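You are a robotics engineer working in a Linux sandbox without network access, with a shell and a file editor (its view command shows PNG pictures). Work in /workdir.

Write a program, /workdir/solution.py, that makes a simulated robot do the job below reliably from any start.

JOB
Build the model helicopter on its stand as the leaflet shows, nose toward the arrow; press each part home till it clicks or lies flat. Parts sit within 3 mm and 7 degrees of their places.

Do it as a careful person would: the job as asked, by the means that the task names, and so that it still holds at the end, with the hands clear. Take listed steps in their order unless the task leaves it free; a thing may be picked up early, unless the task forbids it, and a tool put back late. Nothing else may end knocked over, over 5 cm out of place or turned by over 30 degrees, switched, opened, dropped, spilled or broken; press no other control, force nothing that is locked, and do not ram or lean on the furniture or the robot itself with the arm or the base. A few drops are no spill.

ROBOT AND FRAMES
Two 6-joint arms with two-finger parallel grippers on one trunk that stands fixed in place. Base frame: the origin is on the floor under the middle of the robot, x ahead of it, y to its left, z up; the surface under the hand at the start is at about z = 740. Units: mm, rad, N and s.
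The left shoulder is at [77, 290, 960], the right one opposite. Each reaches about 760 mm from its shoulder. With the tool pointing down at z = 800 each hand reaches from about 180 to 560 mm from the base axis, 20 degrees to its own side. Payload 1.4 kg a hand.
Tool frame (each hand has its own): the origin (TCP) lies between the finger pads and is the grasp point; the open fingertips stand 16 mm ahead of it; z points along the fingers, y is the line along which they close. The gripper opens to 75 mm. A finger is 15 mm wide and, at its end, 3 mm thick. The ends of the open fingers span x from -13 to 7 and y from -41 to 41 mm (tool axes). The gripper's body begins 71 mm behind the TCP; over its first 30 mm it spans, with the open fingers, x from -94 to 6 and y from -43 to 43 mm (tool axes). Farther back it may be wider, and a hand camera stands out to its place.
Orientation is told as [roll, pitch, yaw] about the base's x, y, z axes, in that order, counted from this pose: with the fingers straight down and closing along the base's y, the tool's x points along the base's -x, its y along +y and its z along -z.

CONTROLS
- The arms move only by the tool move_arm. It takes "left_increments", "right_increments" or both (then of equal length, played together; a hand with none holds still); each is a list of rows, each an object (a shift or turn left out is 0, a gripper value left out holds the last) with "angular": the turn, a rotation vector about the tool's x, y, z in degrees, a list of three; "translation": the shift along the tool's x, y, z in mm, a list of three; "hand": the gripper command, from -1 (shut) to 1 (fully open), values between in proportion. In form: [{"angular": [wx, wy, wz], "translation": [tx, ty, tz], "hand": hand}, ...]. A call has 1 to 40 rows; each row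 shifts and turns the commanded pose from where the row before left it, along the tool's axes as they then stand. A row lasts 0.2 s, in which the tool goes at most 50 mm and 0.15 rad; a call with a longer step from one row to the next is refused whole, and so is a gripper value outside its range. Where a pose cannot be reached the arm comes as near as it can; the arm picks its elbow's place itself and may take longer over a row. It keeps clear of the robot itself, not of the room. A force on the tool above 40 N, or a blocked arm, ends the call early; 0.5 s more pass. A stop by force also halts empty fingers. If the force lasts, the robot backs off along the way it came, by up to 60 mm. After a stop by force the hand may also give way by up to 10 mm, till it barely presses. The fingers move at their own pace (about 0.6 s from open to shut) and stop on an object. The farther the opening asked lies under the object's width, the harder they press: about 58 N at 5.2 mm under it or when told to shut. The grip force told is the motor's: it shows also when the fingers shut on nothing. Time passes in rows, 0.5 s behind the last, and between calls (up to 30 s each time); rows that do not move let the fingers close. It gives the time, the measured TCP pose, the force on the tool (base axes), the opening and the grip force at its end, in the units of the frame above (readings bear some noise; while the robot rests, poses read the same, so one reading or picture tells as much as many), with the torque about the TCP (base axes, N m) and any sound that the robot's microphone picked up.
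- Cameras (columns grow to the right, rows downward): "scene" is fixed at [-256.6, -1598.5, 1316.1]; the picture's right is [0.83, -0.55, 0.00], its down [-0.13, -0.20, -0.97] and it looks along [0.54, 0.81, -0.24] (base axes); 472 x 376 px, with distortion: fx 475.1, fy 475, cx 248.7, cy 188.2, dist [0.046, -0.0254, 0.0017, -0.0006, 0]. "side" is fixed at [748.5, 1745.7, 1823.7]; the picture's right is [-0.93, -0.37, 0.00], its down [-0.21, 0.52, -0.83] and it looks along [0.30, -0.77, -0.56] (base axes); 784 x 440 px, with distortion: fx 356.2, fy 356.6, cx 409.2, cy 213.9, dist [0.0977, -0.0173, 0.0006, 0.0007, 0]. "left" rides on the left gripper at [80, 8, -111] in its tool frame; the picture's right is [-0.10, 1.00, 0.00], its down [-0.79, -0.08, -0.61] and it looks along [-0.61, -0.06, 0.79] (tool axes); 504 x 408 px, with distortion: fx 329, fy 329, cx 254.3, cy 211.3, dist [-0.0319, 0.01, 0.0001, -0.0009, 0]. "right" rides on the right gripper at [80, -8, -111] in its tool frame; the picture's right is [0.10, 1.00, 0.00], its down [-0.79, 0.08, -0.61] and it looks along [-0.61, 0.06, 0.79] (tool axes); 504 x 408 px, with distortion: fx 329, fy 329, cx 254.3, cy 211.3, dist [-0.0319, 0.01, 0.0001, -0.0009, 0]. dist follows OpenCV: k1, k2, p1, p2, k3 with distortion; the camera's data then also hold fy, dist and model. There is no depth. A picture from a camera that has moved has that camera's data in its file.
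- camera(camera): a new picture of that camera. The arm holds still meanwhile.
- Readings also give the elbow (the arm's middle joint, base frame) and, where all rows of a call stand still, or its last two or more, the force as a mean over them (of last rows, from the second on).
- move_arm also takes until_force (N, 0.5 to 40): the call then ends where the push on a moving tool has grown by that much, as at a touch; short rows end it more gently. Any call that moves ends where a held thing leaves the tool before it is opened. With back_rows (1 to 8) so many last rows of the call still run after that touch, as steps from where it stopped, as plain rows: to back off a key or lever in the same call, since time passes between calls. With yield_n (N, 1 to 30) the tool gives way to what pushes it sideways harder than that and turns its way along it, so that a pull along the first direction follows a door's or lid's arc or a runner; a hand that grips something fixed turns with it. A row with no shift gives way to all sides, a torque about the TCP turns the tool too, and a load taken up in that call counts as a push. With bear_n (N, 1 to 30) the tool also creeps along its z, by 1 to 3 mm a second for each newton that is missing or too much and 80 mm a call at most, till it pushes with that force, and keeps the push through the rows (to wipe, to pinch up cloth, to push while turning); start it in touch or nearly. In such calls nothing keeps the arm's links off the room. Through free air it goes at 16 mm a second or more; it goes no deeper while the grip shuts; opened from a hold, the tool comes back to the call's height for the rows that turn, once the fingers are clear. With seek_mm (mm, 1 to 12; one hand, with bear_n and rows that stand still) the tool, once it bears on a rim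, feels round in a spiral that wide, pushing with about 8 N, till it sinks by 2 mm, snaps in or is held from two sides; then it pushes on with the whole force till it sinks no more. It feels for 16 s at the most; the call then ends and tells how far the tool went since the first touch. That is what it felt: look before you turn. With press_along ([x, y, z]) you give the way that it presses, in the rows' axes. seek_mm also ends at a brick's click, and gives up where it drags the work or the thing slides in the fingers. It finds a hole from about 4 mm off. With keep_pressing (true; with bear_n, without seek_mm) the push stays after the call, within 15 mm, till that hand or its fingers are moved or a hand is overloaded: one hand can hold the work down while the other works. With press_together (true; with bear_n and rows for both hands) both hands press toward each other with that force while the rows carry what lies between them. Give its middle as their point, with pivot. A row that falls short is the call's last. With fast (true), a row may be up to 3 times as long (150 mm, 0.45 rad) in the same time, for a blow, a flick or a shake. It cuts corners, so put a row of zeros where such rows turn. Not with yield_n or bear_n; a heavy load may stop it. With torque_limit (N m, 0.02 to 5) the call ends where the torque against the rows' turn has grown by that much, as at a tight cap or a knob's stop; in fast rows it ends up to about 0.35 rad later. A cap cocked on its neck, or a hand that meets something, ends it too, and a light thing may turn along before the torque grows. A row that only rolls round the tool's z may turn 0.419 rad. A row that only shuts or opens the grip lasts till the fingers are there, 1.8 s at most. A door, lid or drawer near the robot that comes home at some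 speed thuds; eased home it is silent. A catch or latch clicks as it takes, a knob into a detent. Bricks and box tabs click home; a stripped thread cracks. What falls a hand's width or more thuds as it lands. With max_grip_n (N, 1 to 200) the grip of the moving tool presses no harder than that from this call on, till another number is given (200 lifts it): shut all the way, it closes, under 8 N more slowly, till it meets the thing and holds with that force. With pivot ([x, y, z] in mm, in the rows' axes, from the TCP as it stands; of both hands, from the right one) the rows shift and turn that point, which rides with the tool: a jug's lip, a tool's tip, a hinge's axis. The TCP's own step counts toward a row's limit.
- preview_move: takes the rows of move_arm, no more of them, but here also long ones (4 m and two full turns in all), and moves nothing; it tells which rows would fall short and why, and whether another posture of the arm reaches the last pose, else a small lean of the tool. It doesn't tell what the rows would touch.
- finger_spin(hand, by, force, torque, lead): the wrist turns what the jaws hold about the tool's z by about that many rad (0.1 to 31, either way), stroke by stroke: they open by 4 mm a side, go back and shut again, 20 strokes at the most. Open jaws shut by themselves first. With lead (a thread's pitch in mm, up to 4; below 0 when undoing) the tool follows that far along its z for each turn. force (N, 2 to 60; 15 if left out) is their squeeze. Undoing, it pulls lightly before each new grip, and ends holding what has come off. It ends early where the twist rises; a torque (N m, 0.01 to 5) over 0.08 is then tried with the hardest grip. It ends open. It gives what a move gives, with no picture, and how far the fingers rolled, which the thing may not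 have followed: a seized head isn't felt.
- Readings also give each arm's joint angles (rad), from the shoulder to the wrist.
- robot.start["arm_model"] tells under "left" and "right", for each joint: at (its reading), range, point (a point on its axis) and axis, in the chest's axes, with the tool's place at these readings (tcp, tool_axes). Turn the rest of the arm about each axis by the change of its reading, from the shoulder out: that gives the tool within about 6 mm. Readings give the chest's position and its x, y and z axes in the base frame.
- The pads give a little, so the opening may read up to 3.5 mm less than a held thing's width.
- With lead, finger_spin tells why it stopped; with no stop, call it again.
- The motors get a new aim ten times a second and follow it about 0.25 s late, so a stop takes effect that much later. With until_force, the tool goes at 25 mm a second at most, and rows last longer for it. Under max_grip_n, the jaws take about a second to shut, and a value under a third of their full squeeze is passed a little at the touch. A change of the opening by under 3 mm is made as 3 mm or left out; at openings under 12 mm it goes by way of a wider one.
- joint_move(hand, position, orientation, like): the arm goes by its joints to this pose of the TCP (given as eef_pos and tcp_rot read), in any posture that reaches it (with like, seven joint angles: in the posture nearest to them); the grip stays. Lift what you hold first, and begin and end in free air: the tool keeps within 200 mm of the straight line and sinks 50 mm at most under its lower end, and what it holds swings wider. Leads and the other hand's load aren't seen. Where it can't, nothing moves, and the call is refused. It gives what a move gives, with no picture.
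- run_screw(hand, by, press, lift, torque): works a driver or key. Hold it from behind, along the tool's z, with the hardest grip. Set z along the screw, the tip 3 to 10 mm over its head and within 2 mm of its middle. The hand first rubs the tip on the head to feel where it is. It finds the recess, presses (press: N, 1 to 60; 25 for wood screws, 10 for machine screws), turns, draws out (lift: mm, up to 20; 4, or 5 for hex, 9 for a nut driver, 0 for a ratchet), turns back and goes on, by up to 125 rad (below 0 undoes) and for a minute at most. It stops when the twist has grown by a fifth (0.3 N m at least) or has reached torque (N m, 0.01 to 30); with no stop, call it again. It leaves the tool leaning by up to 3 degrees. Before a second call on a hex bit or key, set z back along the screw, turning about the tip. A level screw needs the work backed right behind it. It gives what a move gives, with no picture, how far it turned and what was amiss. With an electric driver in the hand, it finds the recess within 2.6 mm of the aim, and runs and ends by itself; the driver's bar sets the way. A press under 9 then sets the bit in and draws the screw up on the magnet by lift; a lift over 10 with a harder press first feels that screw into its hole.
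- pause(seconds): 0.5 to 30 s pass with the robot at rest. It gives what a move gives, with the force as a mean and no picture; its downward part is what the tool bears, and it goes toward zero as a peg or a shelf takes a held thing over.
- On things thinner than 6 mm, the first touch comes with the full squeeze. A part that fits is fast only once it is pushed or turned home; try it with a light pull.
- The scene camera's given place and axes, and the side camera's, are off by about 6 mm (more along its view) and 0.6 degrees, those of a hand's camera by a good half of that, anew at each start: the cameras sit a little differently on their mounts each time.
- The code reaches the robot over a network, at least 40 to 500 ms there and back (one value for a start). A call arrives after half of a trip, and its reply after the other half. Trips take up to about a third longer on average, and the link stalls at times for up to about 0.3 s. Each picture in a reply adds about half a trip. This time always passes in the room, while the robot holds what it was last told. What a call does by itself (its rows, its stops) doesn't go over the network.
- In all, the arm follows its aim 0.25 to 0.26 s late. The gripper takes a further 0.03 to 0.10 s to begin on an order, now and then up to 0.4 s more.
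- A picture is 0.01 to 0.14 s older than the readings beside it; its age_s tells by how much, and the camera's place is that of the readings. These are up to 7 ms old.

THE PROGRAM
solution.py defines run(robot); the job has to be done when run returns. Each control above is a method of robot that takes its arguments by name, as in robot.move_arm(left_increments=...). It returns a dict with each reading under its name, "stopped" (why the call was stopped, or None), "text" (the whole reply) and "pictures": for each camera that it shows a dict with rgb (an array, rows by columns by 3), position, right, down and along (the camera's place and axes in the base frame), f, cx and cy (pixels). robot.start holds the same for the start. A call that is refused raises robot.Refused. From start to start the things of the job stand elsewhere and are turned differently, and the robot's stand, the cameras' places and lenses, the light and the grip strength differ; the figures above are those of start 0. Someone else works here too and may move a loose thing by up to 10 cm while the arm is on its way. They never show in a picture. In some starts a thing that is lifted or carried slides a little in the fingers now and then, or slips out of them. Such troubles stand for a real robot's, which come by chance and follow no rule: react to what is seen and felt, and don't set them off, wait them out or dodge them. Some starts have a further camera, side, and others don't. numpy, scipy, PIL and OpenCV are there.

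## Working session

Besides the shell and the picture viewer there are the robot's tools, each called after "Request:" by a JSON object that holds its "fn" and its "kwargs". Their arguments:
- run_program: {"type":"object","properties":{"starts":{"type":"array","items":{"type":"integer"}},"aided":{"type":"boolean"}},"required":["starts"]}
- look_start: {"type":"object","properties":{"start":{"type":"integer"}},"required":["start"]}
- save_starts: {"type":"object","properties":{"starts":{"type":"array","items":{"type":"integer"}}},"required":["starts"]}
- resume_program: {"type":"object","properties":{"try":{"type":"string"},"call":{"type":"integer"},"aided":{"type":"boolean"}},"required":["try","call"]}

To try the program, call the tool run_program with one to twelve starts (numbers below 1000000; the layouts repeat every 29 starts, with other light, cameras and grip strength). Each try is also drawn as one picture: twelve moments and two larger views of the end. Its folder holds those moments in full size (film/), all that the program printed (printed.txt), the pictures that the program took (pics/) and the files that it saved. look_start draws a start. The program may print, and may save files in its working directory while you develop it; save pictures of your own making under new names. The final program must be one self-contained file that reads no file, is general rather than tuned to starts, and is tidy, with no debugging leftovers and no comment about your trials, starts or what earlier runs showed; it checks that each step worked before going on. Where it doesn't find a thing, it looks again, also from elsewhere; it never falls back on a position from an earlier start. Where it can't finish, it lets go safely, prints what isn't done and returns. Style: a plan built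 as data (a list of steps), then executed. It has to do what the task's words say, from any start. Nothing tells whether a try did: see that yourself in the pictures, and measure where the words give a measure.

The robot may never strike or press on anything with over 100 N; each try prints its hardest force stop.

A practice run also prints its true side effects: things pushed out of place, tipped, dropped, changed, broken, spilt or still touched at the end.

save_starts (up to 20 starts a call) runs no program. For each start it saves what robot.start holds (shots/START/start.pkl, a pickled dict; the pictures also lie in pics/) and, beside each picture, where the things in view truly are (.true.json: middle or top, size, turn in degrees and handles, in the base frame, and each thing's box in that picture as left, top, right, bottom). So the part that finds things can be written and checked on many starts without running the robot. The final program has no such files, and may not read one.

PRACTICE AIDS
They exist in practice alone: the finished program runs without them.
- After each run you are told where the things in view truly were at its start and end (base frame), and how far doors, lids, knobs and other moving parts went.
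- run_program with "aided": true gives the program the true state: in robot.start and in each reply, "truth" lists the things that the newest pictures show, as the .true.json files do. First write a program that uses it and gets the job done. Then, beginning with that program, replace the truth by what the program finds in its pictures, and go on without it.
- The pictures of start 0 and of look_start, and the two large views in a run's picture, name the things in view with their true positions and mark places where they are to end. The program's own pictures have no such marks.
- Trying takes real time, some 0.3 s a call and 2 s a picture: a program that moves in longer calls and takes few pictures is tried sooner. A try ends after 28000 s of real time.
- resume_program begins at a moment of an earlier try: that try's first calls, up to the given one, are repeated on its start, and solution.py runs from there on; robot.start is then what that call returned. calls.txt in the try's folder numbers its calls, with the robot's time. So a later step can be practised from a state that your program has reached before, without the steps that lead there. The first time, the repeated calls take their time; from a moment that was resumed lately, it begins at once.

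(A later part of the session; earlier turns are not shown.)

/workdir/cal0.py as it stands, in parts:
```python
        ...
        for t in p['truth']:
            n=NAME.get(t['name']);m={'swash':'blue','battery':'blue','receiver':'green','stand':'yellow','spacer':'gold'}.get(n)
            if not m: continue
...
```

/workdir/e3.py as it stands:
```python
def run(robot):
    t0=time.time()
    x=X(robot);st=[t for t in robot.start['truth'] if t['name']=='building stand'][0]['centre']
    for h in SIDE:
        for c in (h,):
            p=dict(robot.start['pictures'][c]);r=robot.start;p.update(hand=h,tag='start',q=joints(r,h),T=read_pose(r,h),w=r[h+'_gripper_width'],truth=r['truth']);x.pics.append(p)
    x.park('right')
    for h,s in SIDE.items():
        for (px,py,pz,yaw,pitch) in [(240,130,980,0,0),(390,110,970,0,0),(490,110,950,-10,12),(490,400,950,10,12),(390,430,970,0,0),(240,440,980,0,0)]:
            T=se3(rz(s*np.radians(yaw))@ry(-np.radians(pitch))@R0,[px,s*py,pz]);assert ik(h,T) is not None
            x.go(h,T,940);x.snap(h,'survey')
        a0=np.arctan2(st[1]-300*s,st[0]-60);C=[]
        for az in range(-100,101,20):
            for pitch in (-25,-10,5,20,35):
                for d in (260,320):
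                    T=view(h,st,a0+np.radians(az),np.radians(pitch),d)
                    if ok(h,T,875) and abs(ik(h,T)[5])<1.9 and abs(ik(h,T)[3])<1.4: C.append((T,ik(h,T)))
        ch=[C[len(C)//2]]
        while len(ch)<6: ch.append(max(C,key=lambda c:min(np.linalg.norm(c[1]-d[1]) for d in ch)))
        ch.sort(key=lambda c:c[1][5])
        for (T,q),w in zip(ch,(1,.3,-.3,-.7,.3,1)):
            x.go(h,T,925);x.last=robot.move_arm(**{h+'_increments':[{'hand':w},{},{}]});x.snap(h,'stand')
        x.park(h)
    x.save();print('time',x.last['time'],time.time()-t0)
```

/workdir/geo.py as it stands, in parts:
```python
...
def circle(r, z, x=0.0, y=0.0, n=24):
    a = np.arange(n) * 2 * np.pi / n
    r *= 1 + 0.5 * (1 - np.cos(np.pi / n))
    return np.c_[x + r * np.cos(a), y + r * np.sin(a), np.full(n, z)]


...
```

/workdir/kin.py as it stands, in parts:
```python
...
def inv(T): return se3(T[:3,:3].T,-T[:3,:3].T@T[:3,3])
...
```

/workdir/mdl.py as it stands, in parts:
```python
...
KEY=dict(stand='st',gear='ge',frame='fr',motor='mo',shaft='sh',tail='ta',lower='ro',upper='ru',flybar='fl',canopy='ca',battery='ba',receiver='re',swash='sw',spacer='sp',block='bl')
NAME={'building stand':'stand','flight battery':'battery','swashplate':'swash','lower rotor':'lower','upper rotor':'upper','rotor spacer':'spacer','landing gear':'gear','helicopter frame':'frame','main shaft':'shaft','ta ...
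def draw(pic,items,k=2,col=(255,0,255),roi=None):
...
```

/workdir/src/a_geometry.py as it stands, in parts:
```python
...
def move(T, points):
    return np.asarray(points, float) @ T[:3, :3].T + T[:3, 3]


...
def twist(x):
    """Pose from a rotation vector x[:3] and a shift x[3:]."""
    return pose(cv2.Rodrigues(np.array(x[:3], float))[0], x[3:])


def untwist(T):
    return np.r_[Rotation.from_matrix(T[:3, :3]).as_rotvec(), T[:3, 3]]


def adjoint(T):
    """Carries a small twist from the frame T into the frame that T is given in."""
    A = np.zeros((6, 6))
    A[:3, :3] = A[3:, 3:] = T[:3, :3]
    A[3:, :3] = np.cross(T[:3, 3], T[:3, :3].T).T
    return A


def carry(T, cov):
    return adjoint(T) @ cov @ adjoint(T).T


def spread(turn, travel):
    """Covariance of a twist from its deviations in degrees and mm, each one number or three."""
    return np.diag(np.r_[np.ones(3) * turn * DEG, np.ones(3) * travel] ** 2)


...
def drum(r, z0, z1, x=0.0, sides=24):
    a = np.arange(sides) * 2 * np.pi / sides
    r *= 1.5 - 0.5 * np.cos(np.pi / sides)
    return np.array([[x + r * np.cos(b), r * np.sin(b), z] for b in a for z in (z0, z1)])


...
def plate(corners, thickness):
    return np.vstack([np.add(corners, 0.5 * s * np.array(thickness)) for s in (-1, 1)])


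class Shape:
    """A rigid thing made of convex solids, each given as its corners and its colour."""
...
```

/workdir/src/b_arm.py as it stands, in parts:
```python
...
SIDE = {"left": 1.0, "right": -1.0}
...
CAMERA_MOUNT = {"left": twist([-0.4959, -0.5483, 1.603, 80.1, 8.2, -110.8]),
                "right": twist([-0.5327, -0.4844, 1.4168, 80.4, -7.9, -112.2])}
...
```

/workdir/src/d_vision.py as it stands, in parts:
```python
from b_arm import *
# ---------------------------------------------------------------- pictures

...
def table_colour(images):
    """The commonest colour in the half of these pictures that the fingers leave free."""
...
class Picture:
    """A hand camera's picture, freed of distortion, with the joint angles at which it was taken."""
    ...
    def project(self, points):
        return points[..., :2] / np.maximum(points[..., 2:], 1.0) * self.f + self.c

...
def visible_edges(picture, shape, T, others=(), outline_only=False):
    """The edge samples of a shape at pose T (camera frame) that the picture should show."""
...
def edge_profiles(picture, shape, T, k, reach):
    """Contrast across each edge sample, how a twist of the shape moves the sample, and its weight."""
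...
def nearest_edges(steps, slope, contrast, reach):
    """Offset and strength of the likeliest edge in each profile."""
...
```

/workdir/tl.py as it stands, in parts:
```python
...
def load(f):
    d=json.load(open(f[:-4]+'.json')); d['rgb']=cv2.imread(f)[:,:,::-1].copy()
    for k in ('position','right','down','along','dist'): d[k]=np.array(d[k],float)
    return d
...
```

```bash
cd /workdir; mkdir -p dev; cat > dev/pm.py <<'E'
"""parametric models for fitting dimensions"""
import sys,os,pickle
sys.path.insert(0,'/workdir/src');sys.path.insert(0,'/workdir')
from d_vision import *
np.set_printoptions(precision=2,suppress=True,linewidth=220)
D0=dict(
 st={'l':89.7,'w':51.7,'h':11.7,'z0':0.5,'rx':15.6,'ry':34,'rg':4.1,'rw':3.4,'rh':18.8,'sx0':57.2,'sx1':61.7,'sw':5.75,'sh':16.8,'a0':-46.35,'a1':-68.4,'a2':-85.5,'aw':3.14,'ah':8.68,'ay':6.07},
 ge={'x1':55.1,'y':34.08,'r':2.91,'px':37.93,'py':14.85,'pz0':19.2,'pz1':27.8,'gx':28.1,'gr':2.71,'gh':33.5,'lx':30.08,'ky':27.39,'kz':17.3,'lz':22.5,'lr':2.15},
 fr={'x0':-107.0,'x1':-41.21,'x2':107.0,'w0':23.28,'w1':16.0,'h':8,'t0':-94.85,'t1':-41.15,'tw':20.04,'th':12.8,'i0':-91.68,'i1':-44.23,'iw':12.92,'c':5.05,'m':29.12,'mr':12.7,'mi':9.77,'mh':16.5,'br':6.94,'bh':35.7,'bi':3.27,'rc':65.24,'rl':11.47,'rw':14.42,'rh':12.8,'rt':2.93,'tc':93.82,'tl':11.41,'tw2':11.35,'th2':15.8,'tt':2.89},
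 mo=dict(r=9.4,z0=3,z1=26,pr=4.3,z2=35,r0=9.3),
 sh=dict(r=3,z0=24,z1=29,gr=23.3,hr=6.5,hz=37,top=107),
 ta=dict(bl=8,bw=8,bh=30,bz=22,r=2.6,end=122,f0=89,fu0=106,fu1=115,fu=50,fd0=101,fd1=110,fd=0,fb=108,h0=60,h2=74,h3=82,hw=20,hz=25),
 ro={'r':8.3,'h':13.8,'z':11,'i':3.1,'x1':35.0,'w0':3.74,'w1':10.7,'w2':6.93,'l':134.0,'p':0.12,'s':4.84,'z2':11,'p2':0.12},
 fl={'r':7.75,'h':17.8,'z':13.3,'rr':1.0,'w0':58.01,'w1':71.84,'wr':3.28},
 ca={'x':46.5,'w0':23.38,'h0':43.04,'w1':22.97,'h1':43.68,'w2':23.14,'h2':40.3,'w3':23.68,'h3':33.7,'w4':18.64,'h4':23.59,'w5':10.93,'h5':13.58,'w6':2.99,'h6':3.98,'e':3.16},
 ba=dict(l=22.6,w=11.5,h=17.5),re=dict(l=7.7,w=10.7,h=17.7,a=4.5,b=5),sw=dict(r=12.4,h=11.9,i=3.3),sp=dict(r=7.4,h=17.8,i=3.2),bl=dict(l=24.6,w=19.6,h=29.6,i=3.5),
 fi=dict(z0=16,a0=3,b0=-3,t0=2,z1=-3,a1=6,b1=-16,t1=7.5,z2=-48,a2=7,b2=-52,t2=27,g=0,zb=2,g2=0))
D0['ru']=dict(D0['ro'])
class NS:
    def __init__(s,d): s.__dict__.update(d)
def parts(D,name):
    d=NS(D[KEY[name]])
    if name=='stand':
        top=d.h+.05
        S=[(box(d.a1,d.a0,d.ay-d.aw,d.ay+d.aw,10,top),'gold'),(np.array([[x,d.ay+y,z] for x,y in [(d.a1,d.ah),(d.a1,-d.ah),(d.a2,0)] for z in (10,top)]),'gold'),(box(-d.l,d.l,-d.w,d.w,d.z0,d.h),'slate')]
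        for s in (-1,1):
            for t in (-1,1):
                S+=[(box(-d.rx,d.rx,s*d.ry+t*d.rg,s*d.ry+t*(d.rg+d.rw),d.h,d.rh),'dark'),(box(t*d.sx0,t*d.sx1,s*d.ry-d.sw,s*d.ry+d.sw,d.h,d.sh),'dark')]
        return S
    if name=='gear':
        S=[(box(-d.px,d.px,-d.py,d.py,d.pz0,d.pz1),'light')]
        for s in (-1,1):
            S+=[(rod((-d.x1,s*d.y,3),(d.x1,s*d.y,3),d.r),'light'),(drum(d.gr,d.pz1,d.gh,s*d.gx),'light')]
            for t in (-1,1): S+=[(rod((t*d.lx,s*d.y,3),(t*d.lx,s*d.ky,d.kz),d.lr),'light'),(rod((t*d.lx,s*d.ky,d.kz),(t*d.lx,s*14,d.lz),d.lr),'light')]
        return S
    if name=='frame':
        S=[(box(d.t0,d.t1,-d.tw,d.tw,d.h,d.th),'dark'),(box(d.x0,d.x1,-d.w0,d.w0,0,d.h),'dark'),(box(d.x1,d.x2,-d.w1,d.w1,0,d.h),'dark'),(box(d.i0,d.i1,-d.iw,d.iw,d.h,d.th+.05),'dark')]
        for x,r,i,h in ((d.c-d.m,d.mr,d.mi,d.mh),(d.c+d.m,d.mr,d.mi,d.mh),(d.c,d.br,d.bi,d.bh)): S+=[(drum(r,d.h,h,x),'light'),(drum(i,d.h,h+.05,x),'dark')]
        for x,l,w,t,h in ((d.rc,d.rl,d.rw,d.rt,d.rh),(d.tc,d.tl,d.tw2,d.tt,d.th2)): S+=[(box(x-l,x+l,-w,w,d.h,h),'light'),(box(x-l+t,x+l-t,t-w,w-t,d.h,h+.05),'dark')]
        return S
    if name=='motor': return [(drum(d.r,d.z0,d.z1),'light'),(drum(d.r0,0,d.z0),'dark'),(drum(d.pr,d.z1,d.z2),'gold')]
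    if name=='shaft': return [(drum(d.gr,d.z0,d.z1),'light'),(drum(d.r,0,d.top),'light'),(drum(d.hr,d.z1,d.hz),'light')]
    if name=='tail':
        fin=lambda P:plate([(x,0,z) for x,z in P],(0,1.4,0))
        return [(box(-d.bl,d.bl,-d.bw,d.bw,0,d.bh),'dark'),(rod((d.bl,0,d.bz),(d.end,0,d.bz),d.r),'light'),(fin([(d.f0,d.bz),(d.fu0,d.fu),(d.fu1,d.fu),(d.fb,d.bz)]),'red'),(fin([(d.f0,d.bz),(d.fd0,d.fd),(d.fd1,d.fd),(d.fb,d.bz)]),'red'),
           (plate([(x,y,d.hz) for x,y in [(d.h0,0),(d.h2,d.hw),(d.h3,d.hw),(d.h3,-d.hw),(d.h2,-d.hw)]],(0,0,1.4)),'red')]
    if name in('lower','upper'):
        c='dark' if name=='lower' else 'red';S=[(drum(d.r,0,d.h),c),(drum(d.i,1,d.h+.05),'dark')];p=d.p
        for s in (-1,1): S.append((plate([[s*x,s*(y+o),zz+pp*y] for x,w,o,zz,pp in ((7.5,d.w0,0,d.z,p),(d.x1,d.w1,0,d.z,p),(d.l,d.w2,d.s,d.z2,d.p2)) for y in (-w,w)],(0,0,1.4)),c))
        return S
    if name=='flybar': return [(drum(d.r,0,d.h),'light')]+[x for s in (-1,1) for x in ((rod((s*7,0,d.z),(s*d.w0,0,d.z),d.rr),'light'),(rod((s*d.w0,0,d.z),(s*d.w1,0,d.z),d.wr),'dark'))]
    if name=='canopy':
        a=np.linspace(0,np.pi,15);V=[]
        for i,x in enumerate((d.x,25,8,-9,-26,-39,-d.x)):
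            w,h=D['ca'][f'w{i}'],D['ca'][f'h{i}']
            V.append(np.c_[np.full(15,x),w*np.sign(np.cos(a))*np.abs(np.cos(a))**(2/d.e),h*np.abs(np.sin(a))**(2/d.e)])
        return [(np.vstack(V),'red')]
    if name=='battery': return [(box(-d.l,d.l,-d.w,d.w,0,d.h),'blue')]
    if name=='receiver': return [(box(-d.l,d.l,-d.w,d.w,0,d.h),'green'),(box(-d.a,d.a,-d.b,d.b,10,d.h+.05),'dark')]
    if name in('swash','spacer'): return [(drum(d.r,0,d.h),'blue' if name=='swash' else 'gold'),(drum(d.i,1,d.h+.05),'dark')]
    if name=='block': return [(box(-d.l,d.l,-d.w,d.w,0,d.h),'brown'),(drum(d.i,1,d.h+.05),'dark')]
def fingers(D,w):
    d=NS(D['fi']);S=[]
    for s in (-1,1):
        sec=lambda z,a,b,t,g=0:[(x,s*(w/2+d.g+y),z) for x,y in ((a,g),(a,t),(b,0),(b,t*.6))]
        S+=[(np.array(sec(d.z0,d.a0,d.b0,d.t0)+sec(d.z1,d.a1,d.b1,d.t1)+[(d.a1,s*(w/2+d.g+d.g2),d.zb)]),'dark'),(np.array(sec(d.z1,d.a1,d.b1,d.t1)+sec(d.z2,d.a2,d.b2,d.t2,4)),'dark')]
    return S
def body(w): return Shape([(box(-100,8,-48-w/2,48+w/2,-80,-44),'dark')],step=99)
KEY=dict(stand='st',gear='ge',frame='fr',motor='mo',shaft='sh',tail='ta',lower='ro',upper='ru',flybar='fl',canopy='ca',battery='ba',receiver='re',swash='sw',spacer='sp',block='bl')
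NAME={'building stand':'stand','flight battery':'battery','swashplate':'swash','lower rotor':'lower','upper rotor':'upper','rotor spacer':'spacer','landing gear':'gear','helicopter frame':'frame','main shaft':'shaft','tail boom':'tail','shaft block':'block','motor':'motor','receiver':'receiver','canopy':'canopy','flybar':'flybar'}
def getD():
    D={k:dict(v) for k,v in D0.items()}
    if os.path.exists('/workdir/dev/D.pkl'):
        for k,v in pickle.load(open('/workdir/dev/D.pkl','rb')).items(): D[k].update({a:b for a,b in v.items() if a in D[k]})
    return D
def draw(pic,items,k=2,col=(255,0,255),roi=None,label=None):
    im=cv2.resize((255*(np.clip(pic.rgb[:,:,::-1],0,255)/255)**.8).astype(np.uint8),None,fx=k,fy=k,interpolation=cv2.INTER_CUBIC)
    for i,(s,T) in enumerate(items):
        idx=visible_edges(pic,s,T,[(a,b,0) for j,(a,b) in enumerate(items) if j!=i])
        for u in pic.project(move(T,s.point[idx])): cv2.circle(im,tuple(((u+.5)*k*16-8).astype(int)),8,col,-1,cv2.LINE_AA,4)
    if roi is not None:
        x,y,w,h=[int(v*k) for v in roi];x=int(np.clip(x,0,im.shape[1]-w));y=int(np.clip(y,0,im.shape[0]-h));im=im[y:y+h,x:x+w]
    im=im[::-1,::-1].copy()
    if label is not None: cv2.putText(im,str(label),(5,18),0,.55,(255,255,255),3);cv2.putText(im,str(label),(5,18),0,.55,(0,0,0),1)
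    return im
def mont(ims,n,f='/workdir/v/a.png'):
    ims=list(ims)
    while len(ims)%n: ims.append(np.zeros_like(ims[0]))
    cv2.imwrite(f,np.vstack([np.hstack(ims[i:i+n]) for i in range(0,len(ims),n)]))
def loadrun(f):
    L=pickle.load(open(f'/workdir/runs/{f}/pics.pkl','rb'));tab={h:table_colour([p['rgb'] for p in L if p['hand']==h][:4]) for h in SIDE if any(p['hand']==h for p in L)};P=[]
    for p in L:
        pic=Picture(p,p['hand'],p['w'],tab[p['hand']]);pic.truth=p['truth'];pic.tag=p['tag'];P.append(pic)
    return P
E
cat > dev/ffit.py <<'E'
"""fit the finger model and the mounts of many starts"""
from pm import *
import copy,glob
D=getD();G=[]
for f in sorted(glob.glob('/workdir/runs/01[23]_*')):
    P=loadrun(f.split('/')[-1])
    for h in SIDE: G.append([p for p in P if p.side==h and (p.tag=='stand' or p.tag=='start')])
for s in range(3,20):
    st=pickle.load(open(f'/workdir/shots/{s}/start.pkl','rb'))
    for h in SIDE: G.append([Picture(st['pictures'][h],h,st[h+'_gripper_width'],None)])
M=[CAMERA_MOUNT[g[0].side].copy() for g in G];free=[a for a in D['fi'] if a not in('z0','z2','g')]
cov0=spread(.35,[2,2,3.])
for it,reach in enumerate((8,6,4,3,2,2,1.5,1.5)):
    n=len(free);A=np.eye(n)/4;b=np.zeros(n);rec=[];res=[]
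    for gi,g in enumerate(G):
        H=np.zeros((6+n,6+n));v=np.zeros(6+n)
        for p in g:
            S=Shape(fingers(D,p.opening),1.5);B=body(p.opening);T=inv(M[gi]);dV=[]
            for a in free:
                E=copy.deepcopy(D);E['fi'][a]+=.01;dV.append((np.vstack([x for x,_ in fingers(E,p.opening)])-S.vertices)/.01)
            k=visible_edges(p,S,T,[(B,T,0)],True);steps,slope,con,J,w=edge_profiles(p,S,T,k,reach);off,st=nearest_edges(steps,slope,con,reach)
            w=w*st/(1+(off/(.35*reach))**2);a0,a1=S.ends;sh=S.share[k];res.append(np.abs(off))
            J=np.c_[J@adjoint(M[gi]),np.array([(J[:,3:]*(d[a0[k]]*(1-sh)+d[a1[k]]*sh)).sum(1) for d in dV]).T]
            H+=J.T@(J*w[:,None]);v+=J.T@(w*off)
        W=np.linalg.inv(cov0);H[:6,:6]+=W;v[:6]+=W@untwist(inv(CAMERA_MOUNT[g[0].side])@M[gi])
        K=np.linalg.inv(H[:6,:6]);A+=H[6:,6:]-H[6:,:6]@K@H[:6,6:];b+=v[6:]-H[6:,:6]@K@v[:6];rec.append((K,H,v))
    x=np.linalg.solve(A,b)*(it>0)
    for a,d in zip(free,x): D['fi'][a]+=d
    for gi,(K,H,v) in enumerate(rec): M[gi]=M[gi]@twist(-K@(v[:6]-H[:6,6:]@x))
    print(reach,np.percentile(np.concatenate(res),[50,80,90]))
print({a:round(float(v),2) for a,v in D['fi'].items()})
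E_=np.array([untwist(inv(CAMERA_MOUNT[g[0].side])@m) for g,m in zip(G,M)]);E_[:,:3]/=DEG
print(E_[:8],E_[::2].mean(0),E_[1::2].mean(0),E_.std(0),sep='\n');print(np.sqrt(np.diag(rec[0][0]))/([DEG]*3+[1]*3))
pickle.dump(D,open('/workdir/dev/D.pkl','wb'))
mont([draw(G[gi][j],[(Shape(fingers(D,G[gi][j].opening),1.5),inv(M[gi]))],2,roi=(0,150,504,200)) for gi,j in ((0,0),(2,3),(3,4),(5,2),(6,4),(9,0))],2)
E
cd dev; time python3 ffit.py
```

```text
8 [2.82 4.92 6.33]
6 [1.42 3.09 4.15]
4 [0.88 2.1  2.89]
3 [0.7  1.7  2.31]
2 [0.59 1.48 1.95]
2 [0.57 1.46 1.93]
1.5 [0.54 1.29 1.77]
1.5 [0.51 1.3  1.74]
{'z0': 16.0, 'a0': 3.65, 'b0': -3.33, 't0': 3.03, 'z1': 1.23, 'a1': 6.66, 'b1': -16.63, 't1': 4.03, 'z2': -48.0, 'a2': 8.21, 'b2': -48.44, 't2': 23.24, 'g': 0.0, 'zb': 1.72, 'g2': 0.19}
[[-0.75  1.2   1.11 -2.03 -1.67 -1.85]
 [ 1.43  0.65  0.87  0.05  2.41  3.36]
 [ 0.29  1.12  0.11 -1.78  0.01  3.89]
 [ 0.14 -1.31 -0.27  1.49 -0.27  2.8 ]
 [ 0.21  0.38 -0.17 -1.42 -0.73  3.84]
 [ 0.76 -0.05  1.77  2.12  0.37  4.58]
 [-0.29 -1.01 -0.08  1.17  1.32 -4.85]
 [-0.45  0.14 -0.05 -2.03 -0.77  1.87]]
[-0.05  0.08  0.05 -0.3  -0.56  0.98]
[ 0.13 -0.02  0.09  0.26 -0.56  2.52]
[0.33 0.41 0.45 1.13 1.29 3.96]
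[0.14 0.12 0.07 0.32 0.31 0.17]
real	0m5.366s
user	0m5.099s
sys	0m0.516s
```

View /workdir/v/a.png

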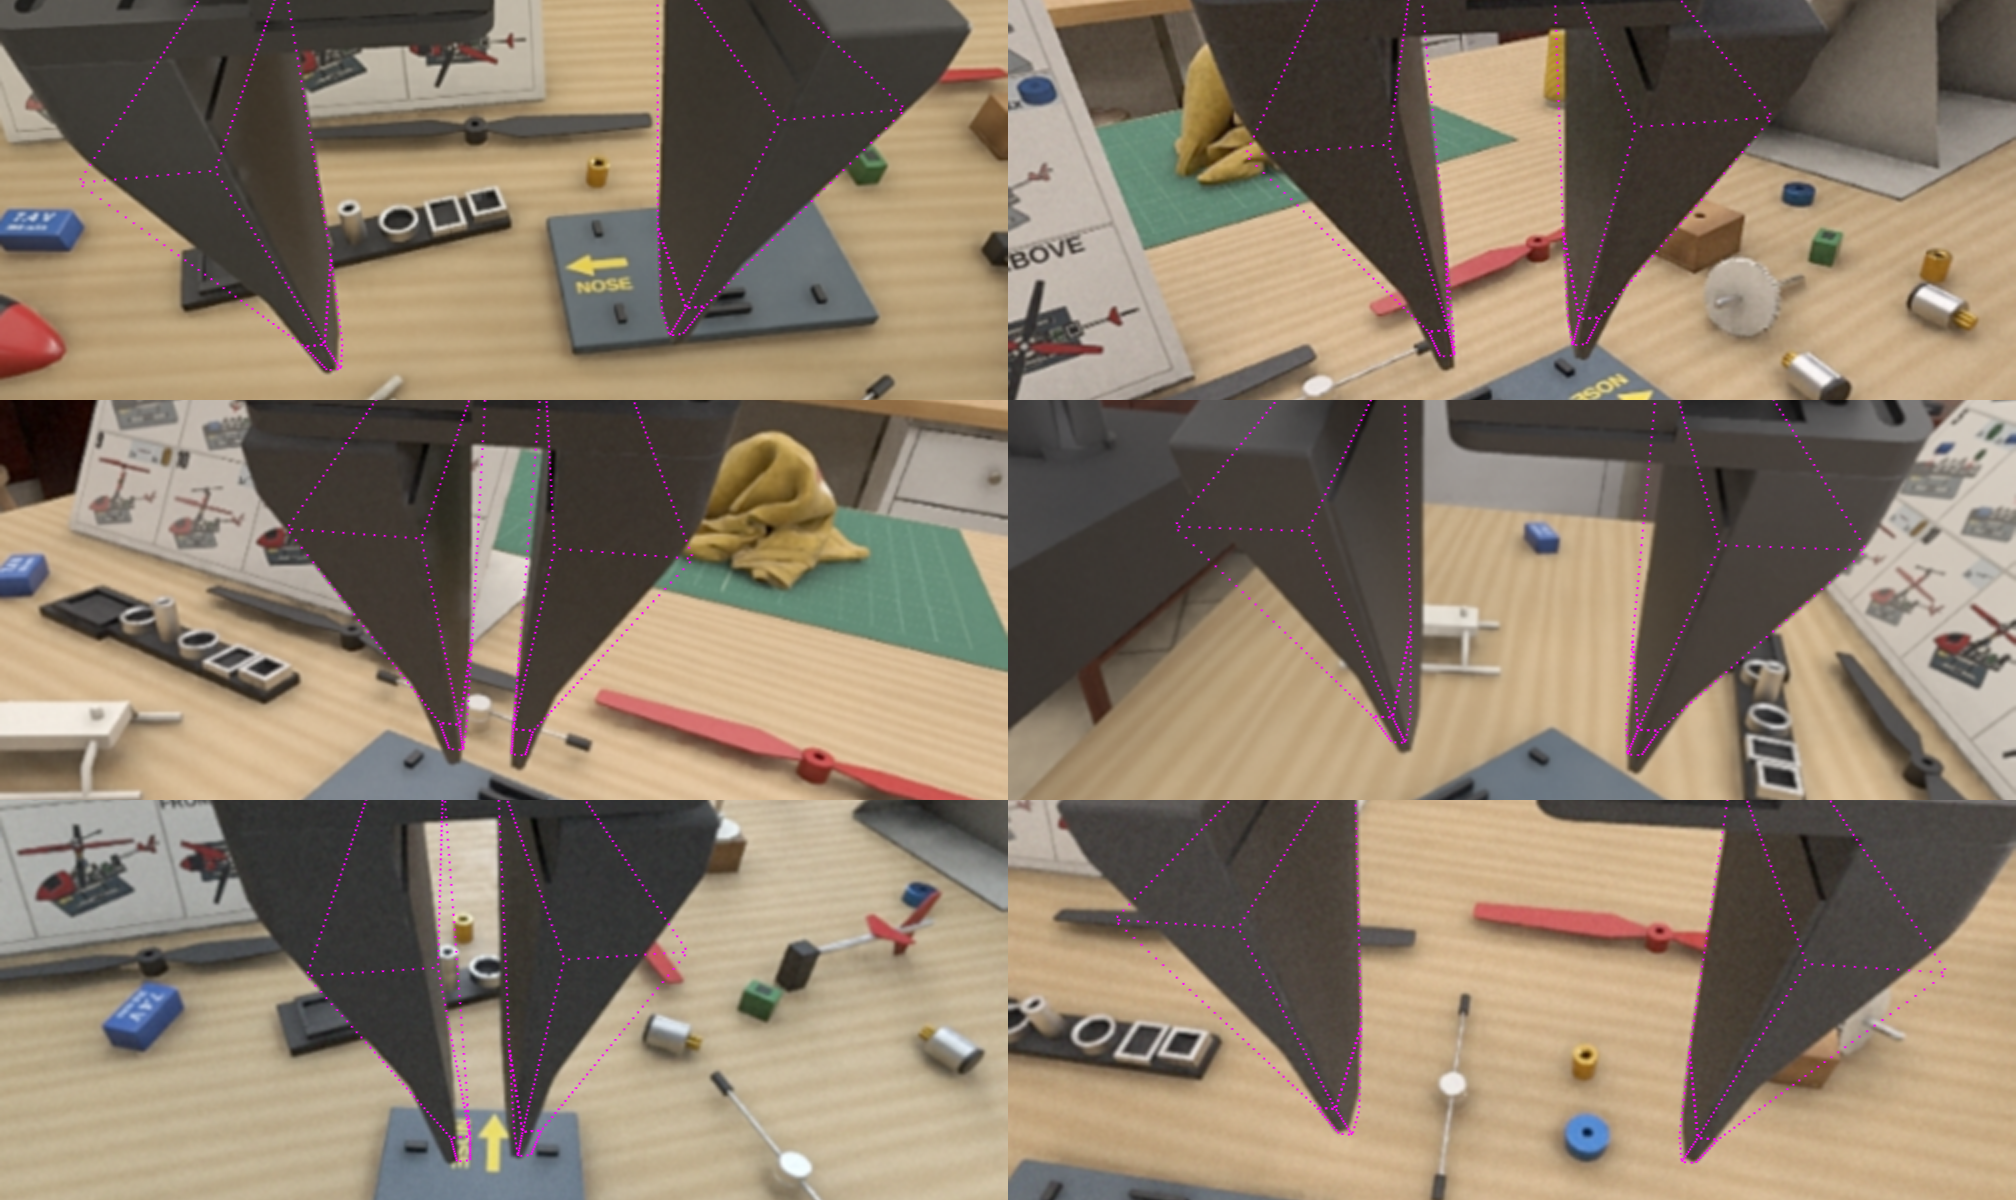

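```bash
cd /workdir/dev; rm D.pkl; python3 - <<'E'
import re
s=open('pm.py').read()
s=re.sub(r" fi=dict\(.*\)\)\n"," fi=dict(z0=16,a0=5,b0=-3,t0=2.5,z1=-10,a1=7,t1=7,z2=-48,a2=7,t2=23,b1=-15,z3=3,b2=-45,z4=-40,g=0,g2=0))\n",s)
a=s.index("        sec=lambda z,a,b,t");b=s.index("    return S\ndef body")
s=s[:a]+"""        f=lambda P:np.array([(x,s*(w/2+d.g+y),z) for x,y,z in P],float)
        S+=[(f([(d.a0,0,d.z0),(d.a0,d.t0,d.z0),(d.b0,0,d.z0),(d.b0,d.t0*.8,d.z0),(d.a1,d.t1,d.z1),(d.a1,1,d.z1),(d.b1,0,d.z3),(d.b2,d.g2,d.z4)]),'dark'),
            (f([(d.a1,d.t1,d.z1),(d.a1,1,d.z1),(d.a2,d.t2,d.z2),(d.a2,4,d.z2),(d.b2+2,d.g2+.5,d.z4)]),'dark')]
"""+s[b:]
open('pm.py','w').write(s)
s=open('ffit.py').read()
s=s.replace("free=[a for a in D['fi'] if a not in('z0','z2','g')]","free=[a for a in D['fi'] if a not in('z0','z2','g','z4','g2')]")
s=s.replace("for it,reach in enumerate((8,6,4,3,2,2,1.5,1.5)):\n","""for it,reach in enumerate((6,4,3,6,4,3,2,2,1.5,1.5)):
    if it in(0,3):
        for gi,g in enumerate(G):
            p=g[0];M0=CAMERA_MOUNT[p.side];T=inv(M0);M[gi]=inv(Fit(p,Shape(fingers(D,p.opening)),T,carry(M0,cov0),[(body(p.opening),T,0)],True).T)
""")
open('ffit.py','w').write(s)
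E
time python3 ffit.py
```

```text
6 [0.3  1.58 2.45]
4 [0.4  0.85 1.32]
3 [0.13 0.31 0.43]
6 [0.11 0.32 0.48]
4 [0.11 0.28 0.42]
3 [0.1  0.28 0.42]
2 [0.1  0.28 0.41]
2 [0.1  0.28 0.42]
1.5 [0.1  0.28 0.42]
1.5 [0.1  0.28 0.42]
{'z0': 16.0, 'a0': 5.25, 'b0': -5.57, 't0': 2.81, 'z1': -11.11, 'a1': 5.36, 't1': 7.56, 'z2': -48.0, 'a2': 5.47, 't2': 22.83, 'b1': -17.98, 'z3': 2.25, 'b2': -44.78, 'z4': -40.0, 'g': 0.0, 'g2': 0.0}
[[ 0.04  0.14 -0.18  0.89  0.06  0.11]
 [ 0.25  0.01  0.17  1.69 -2.58  5.5 ]
 [-0.07  0.06 -0.49  1.22  0.65  5.29]
 [ 0.   -0.43  0.25 -1.1   0.93  4.16]
 [-0.17 -0.01 -0.26 -0.39 -3.36  5.68]
 [-0.14  0.15 -0.22  3.02  0.18 -0.49]
 [-0.3   0.15 -0.26 -3.87 -0.91  5.33]
 [-0.03  0.24 -0.14 -2.56  2.53  3.13]]
[ 0.    0.05 -0.09  0.19  0.16  1.5 ]
[ 0.06  0.09 -0.01  0.28 -1.14  1.42]
[0.15 0.18 0.18 2.22 2.39 4.26]
[0.09 0.08 0.05 0.21 0.18 0.12]
real	0m6.611s
user	0m7.835s
sys	0m0.417s
```

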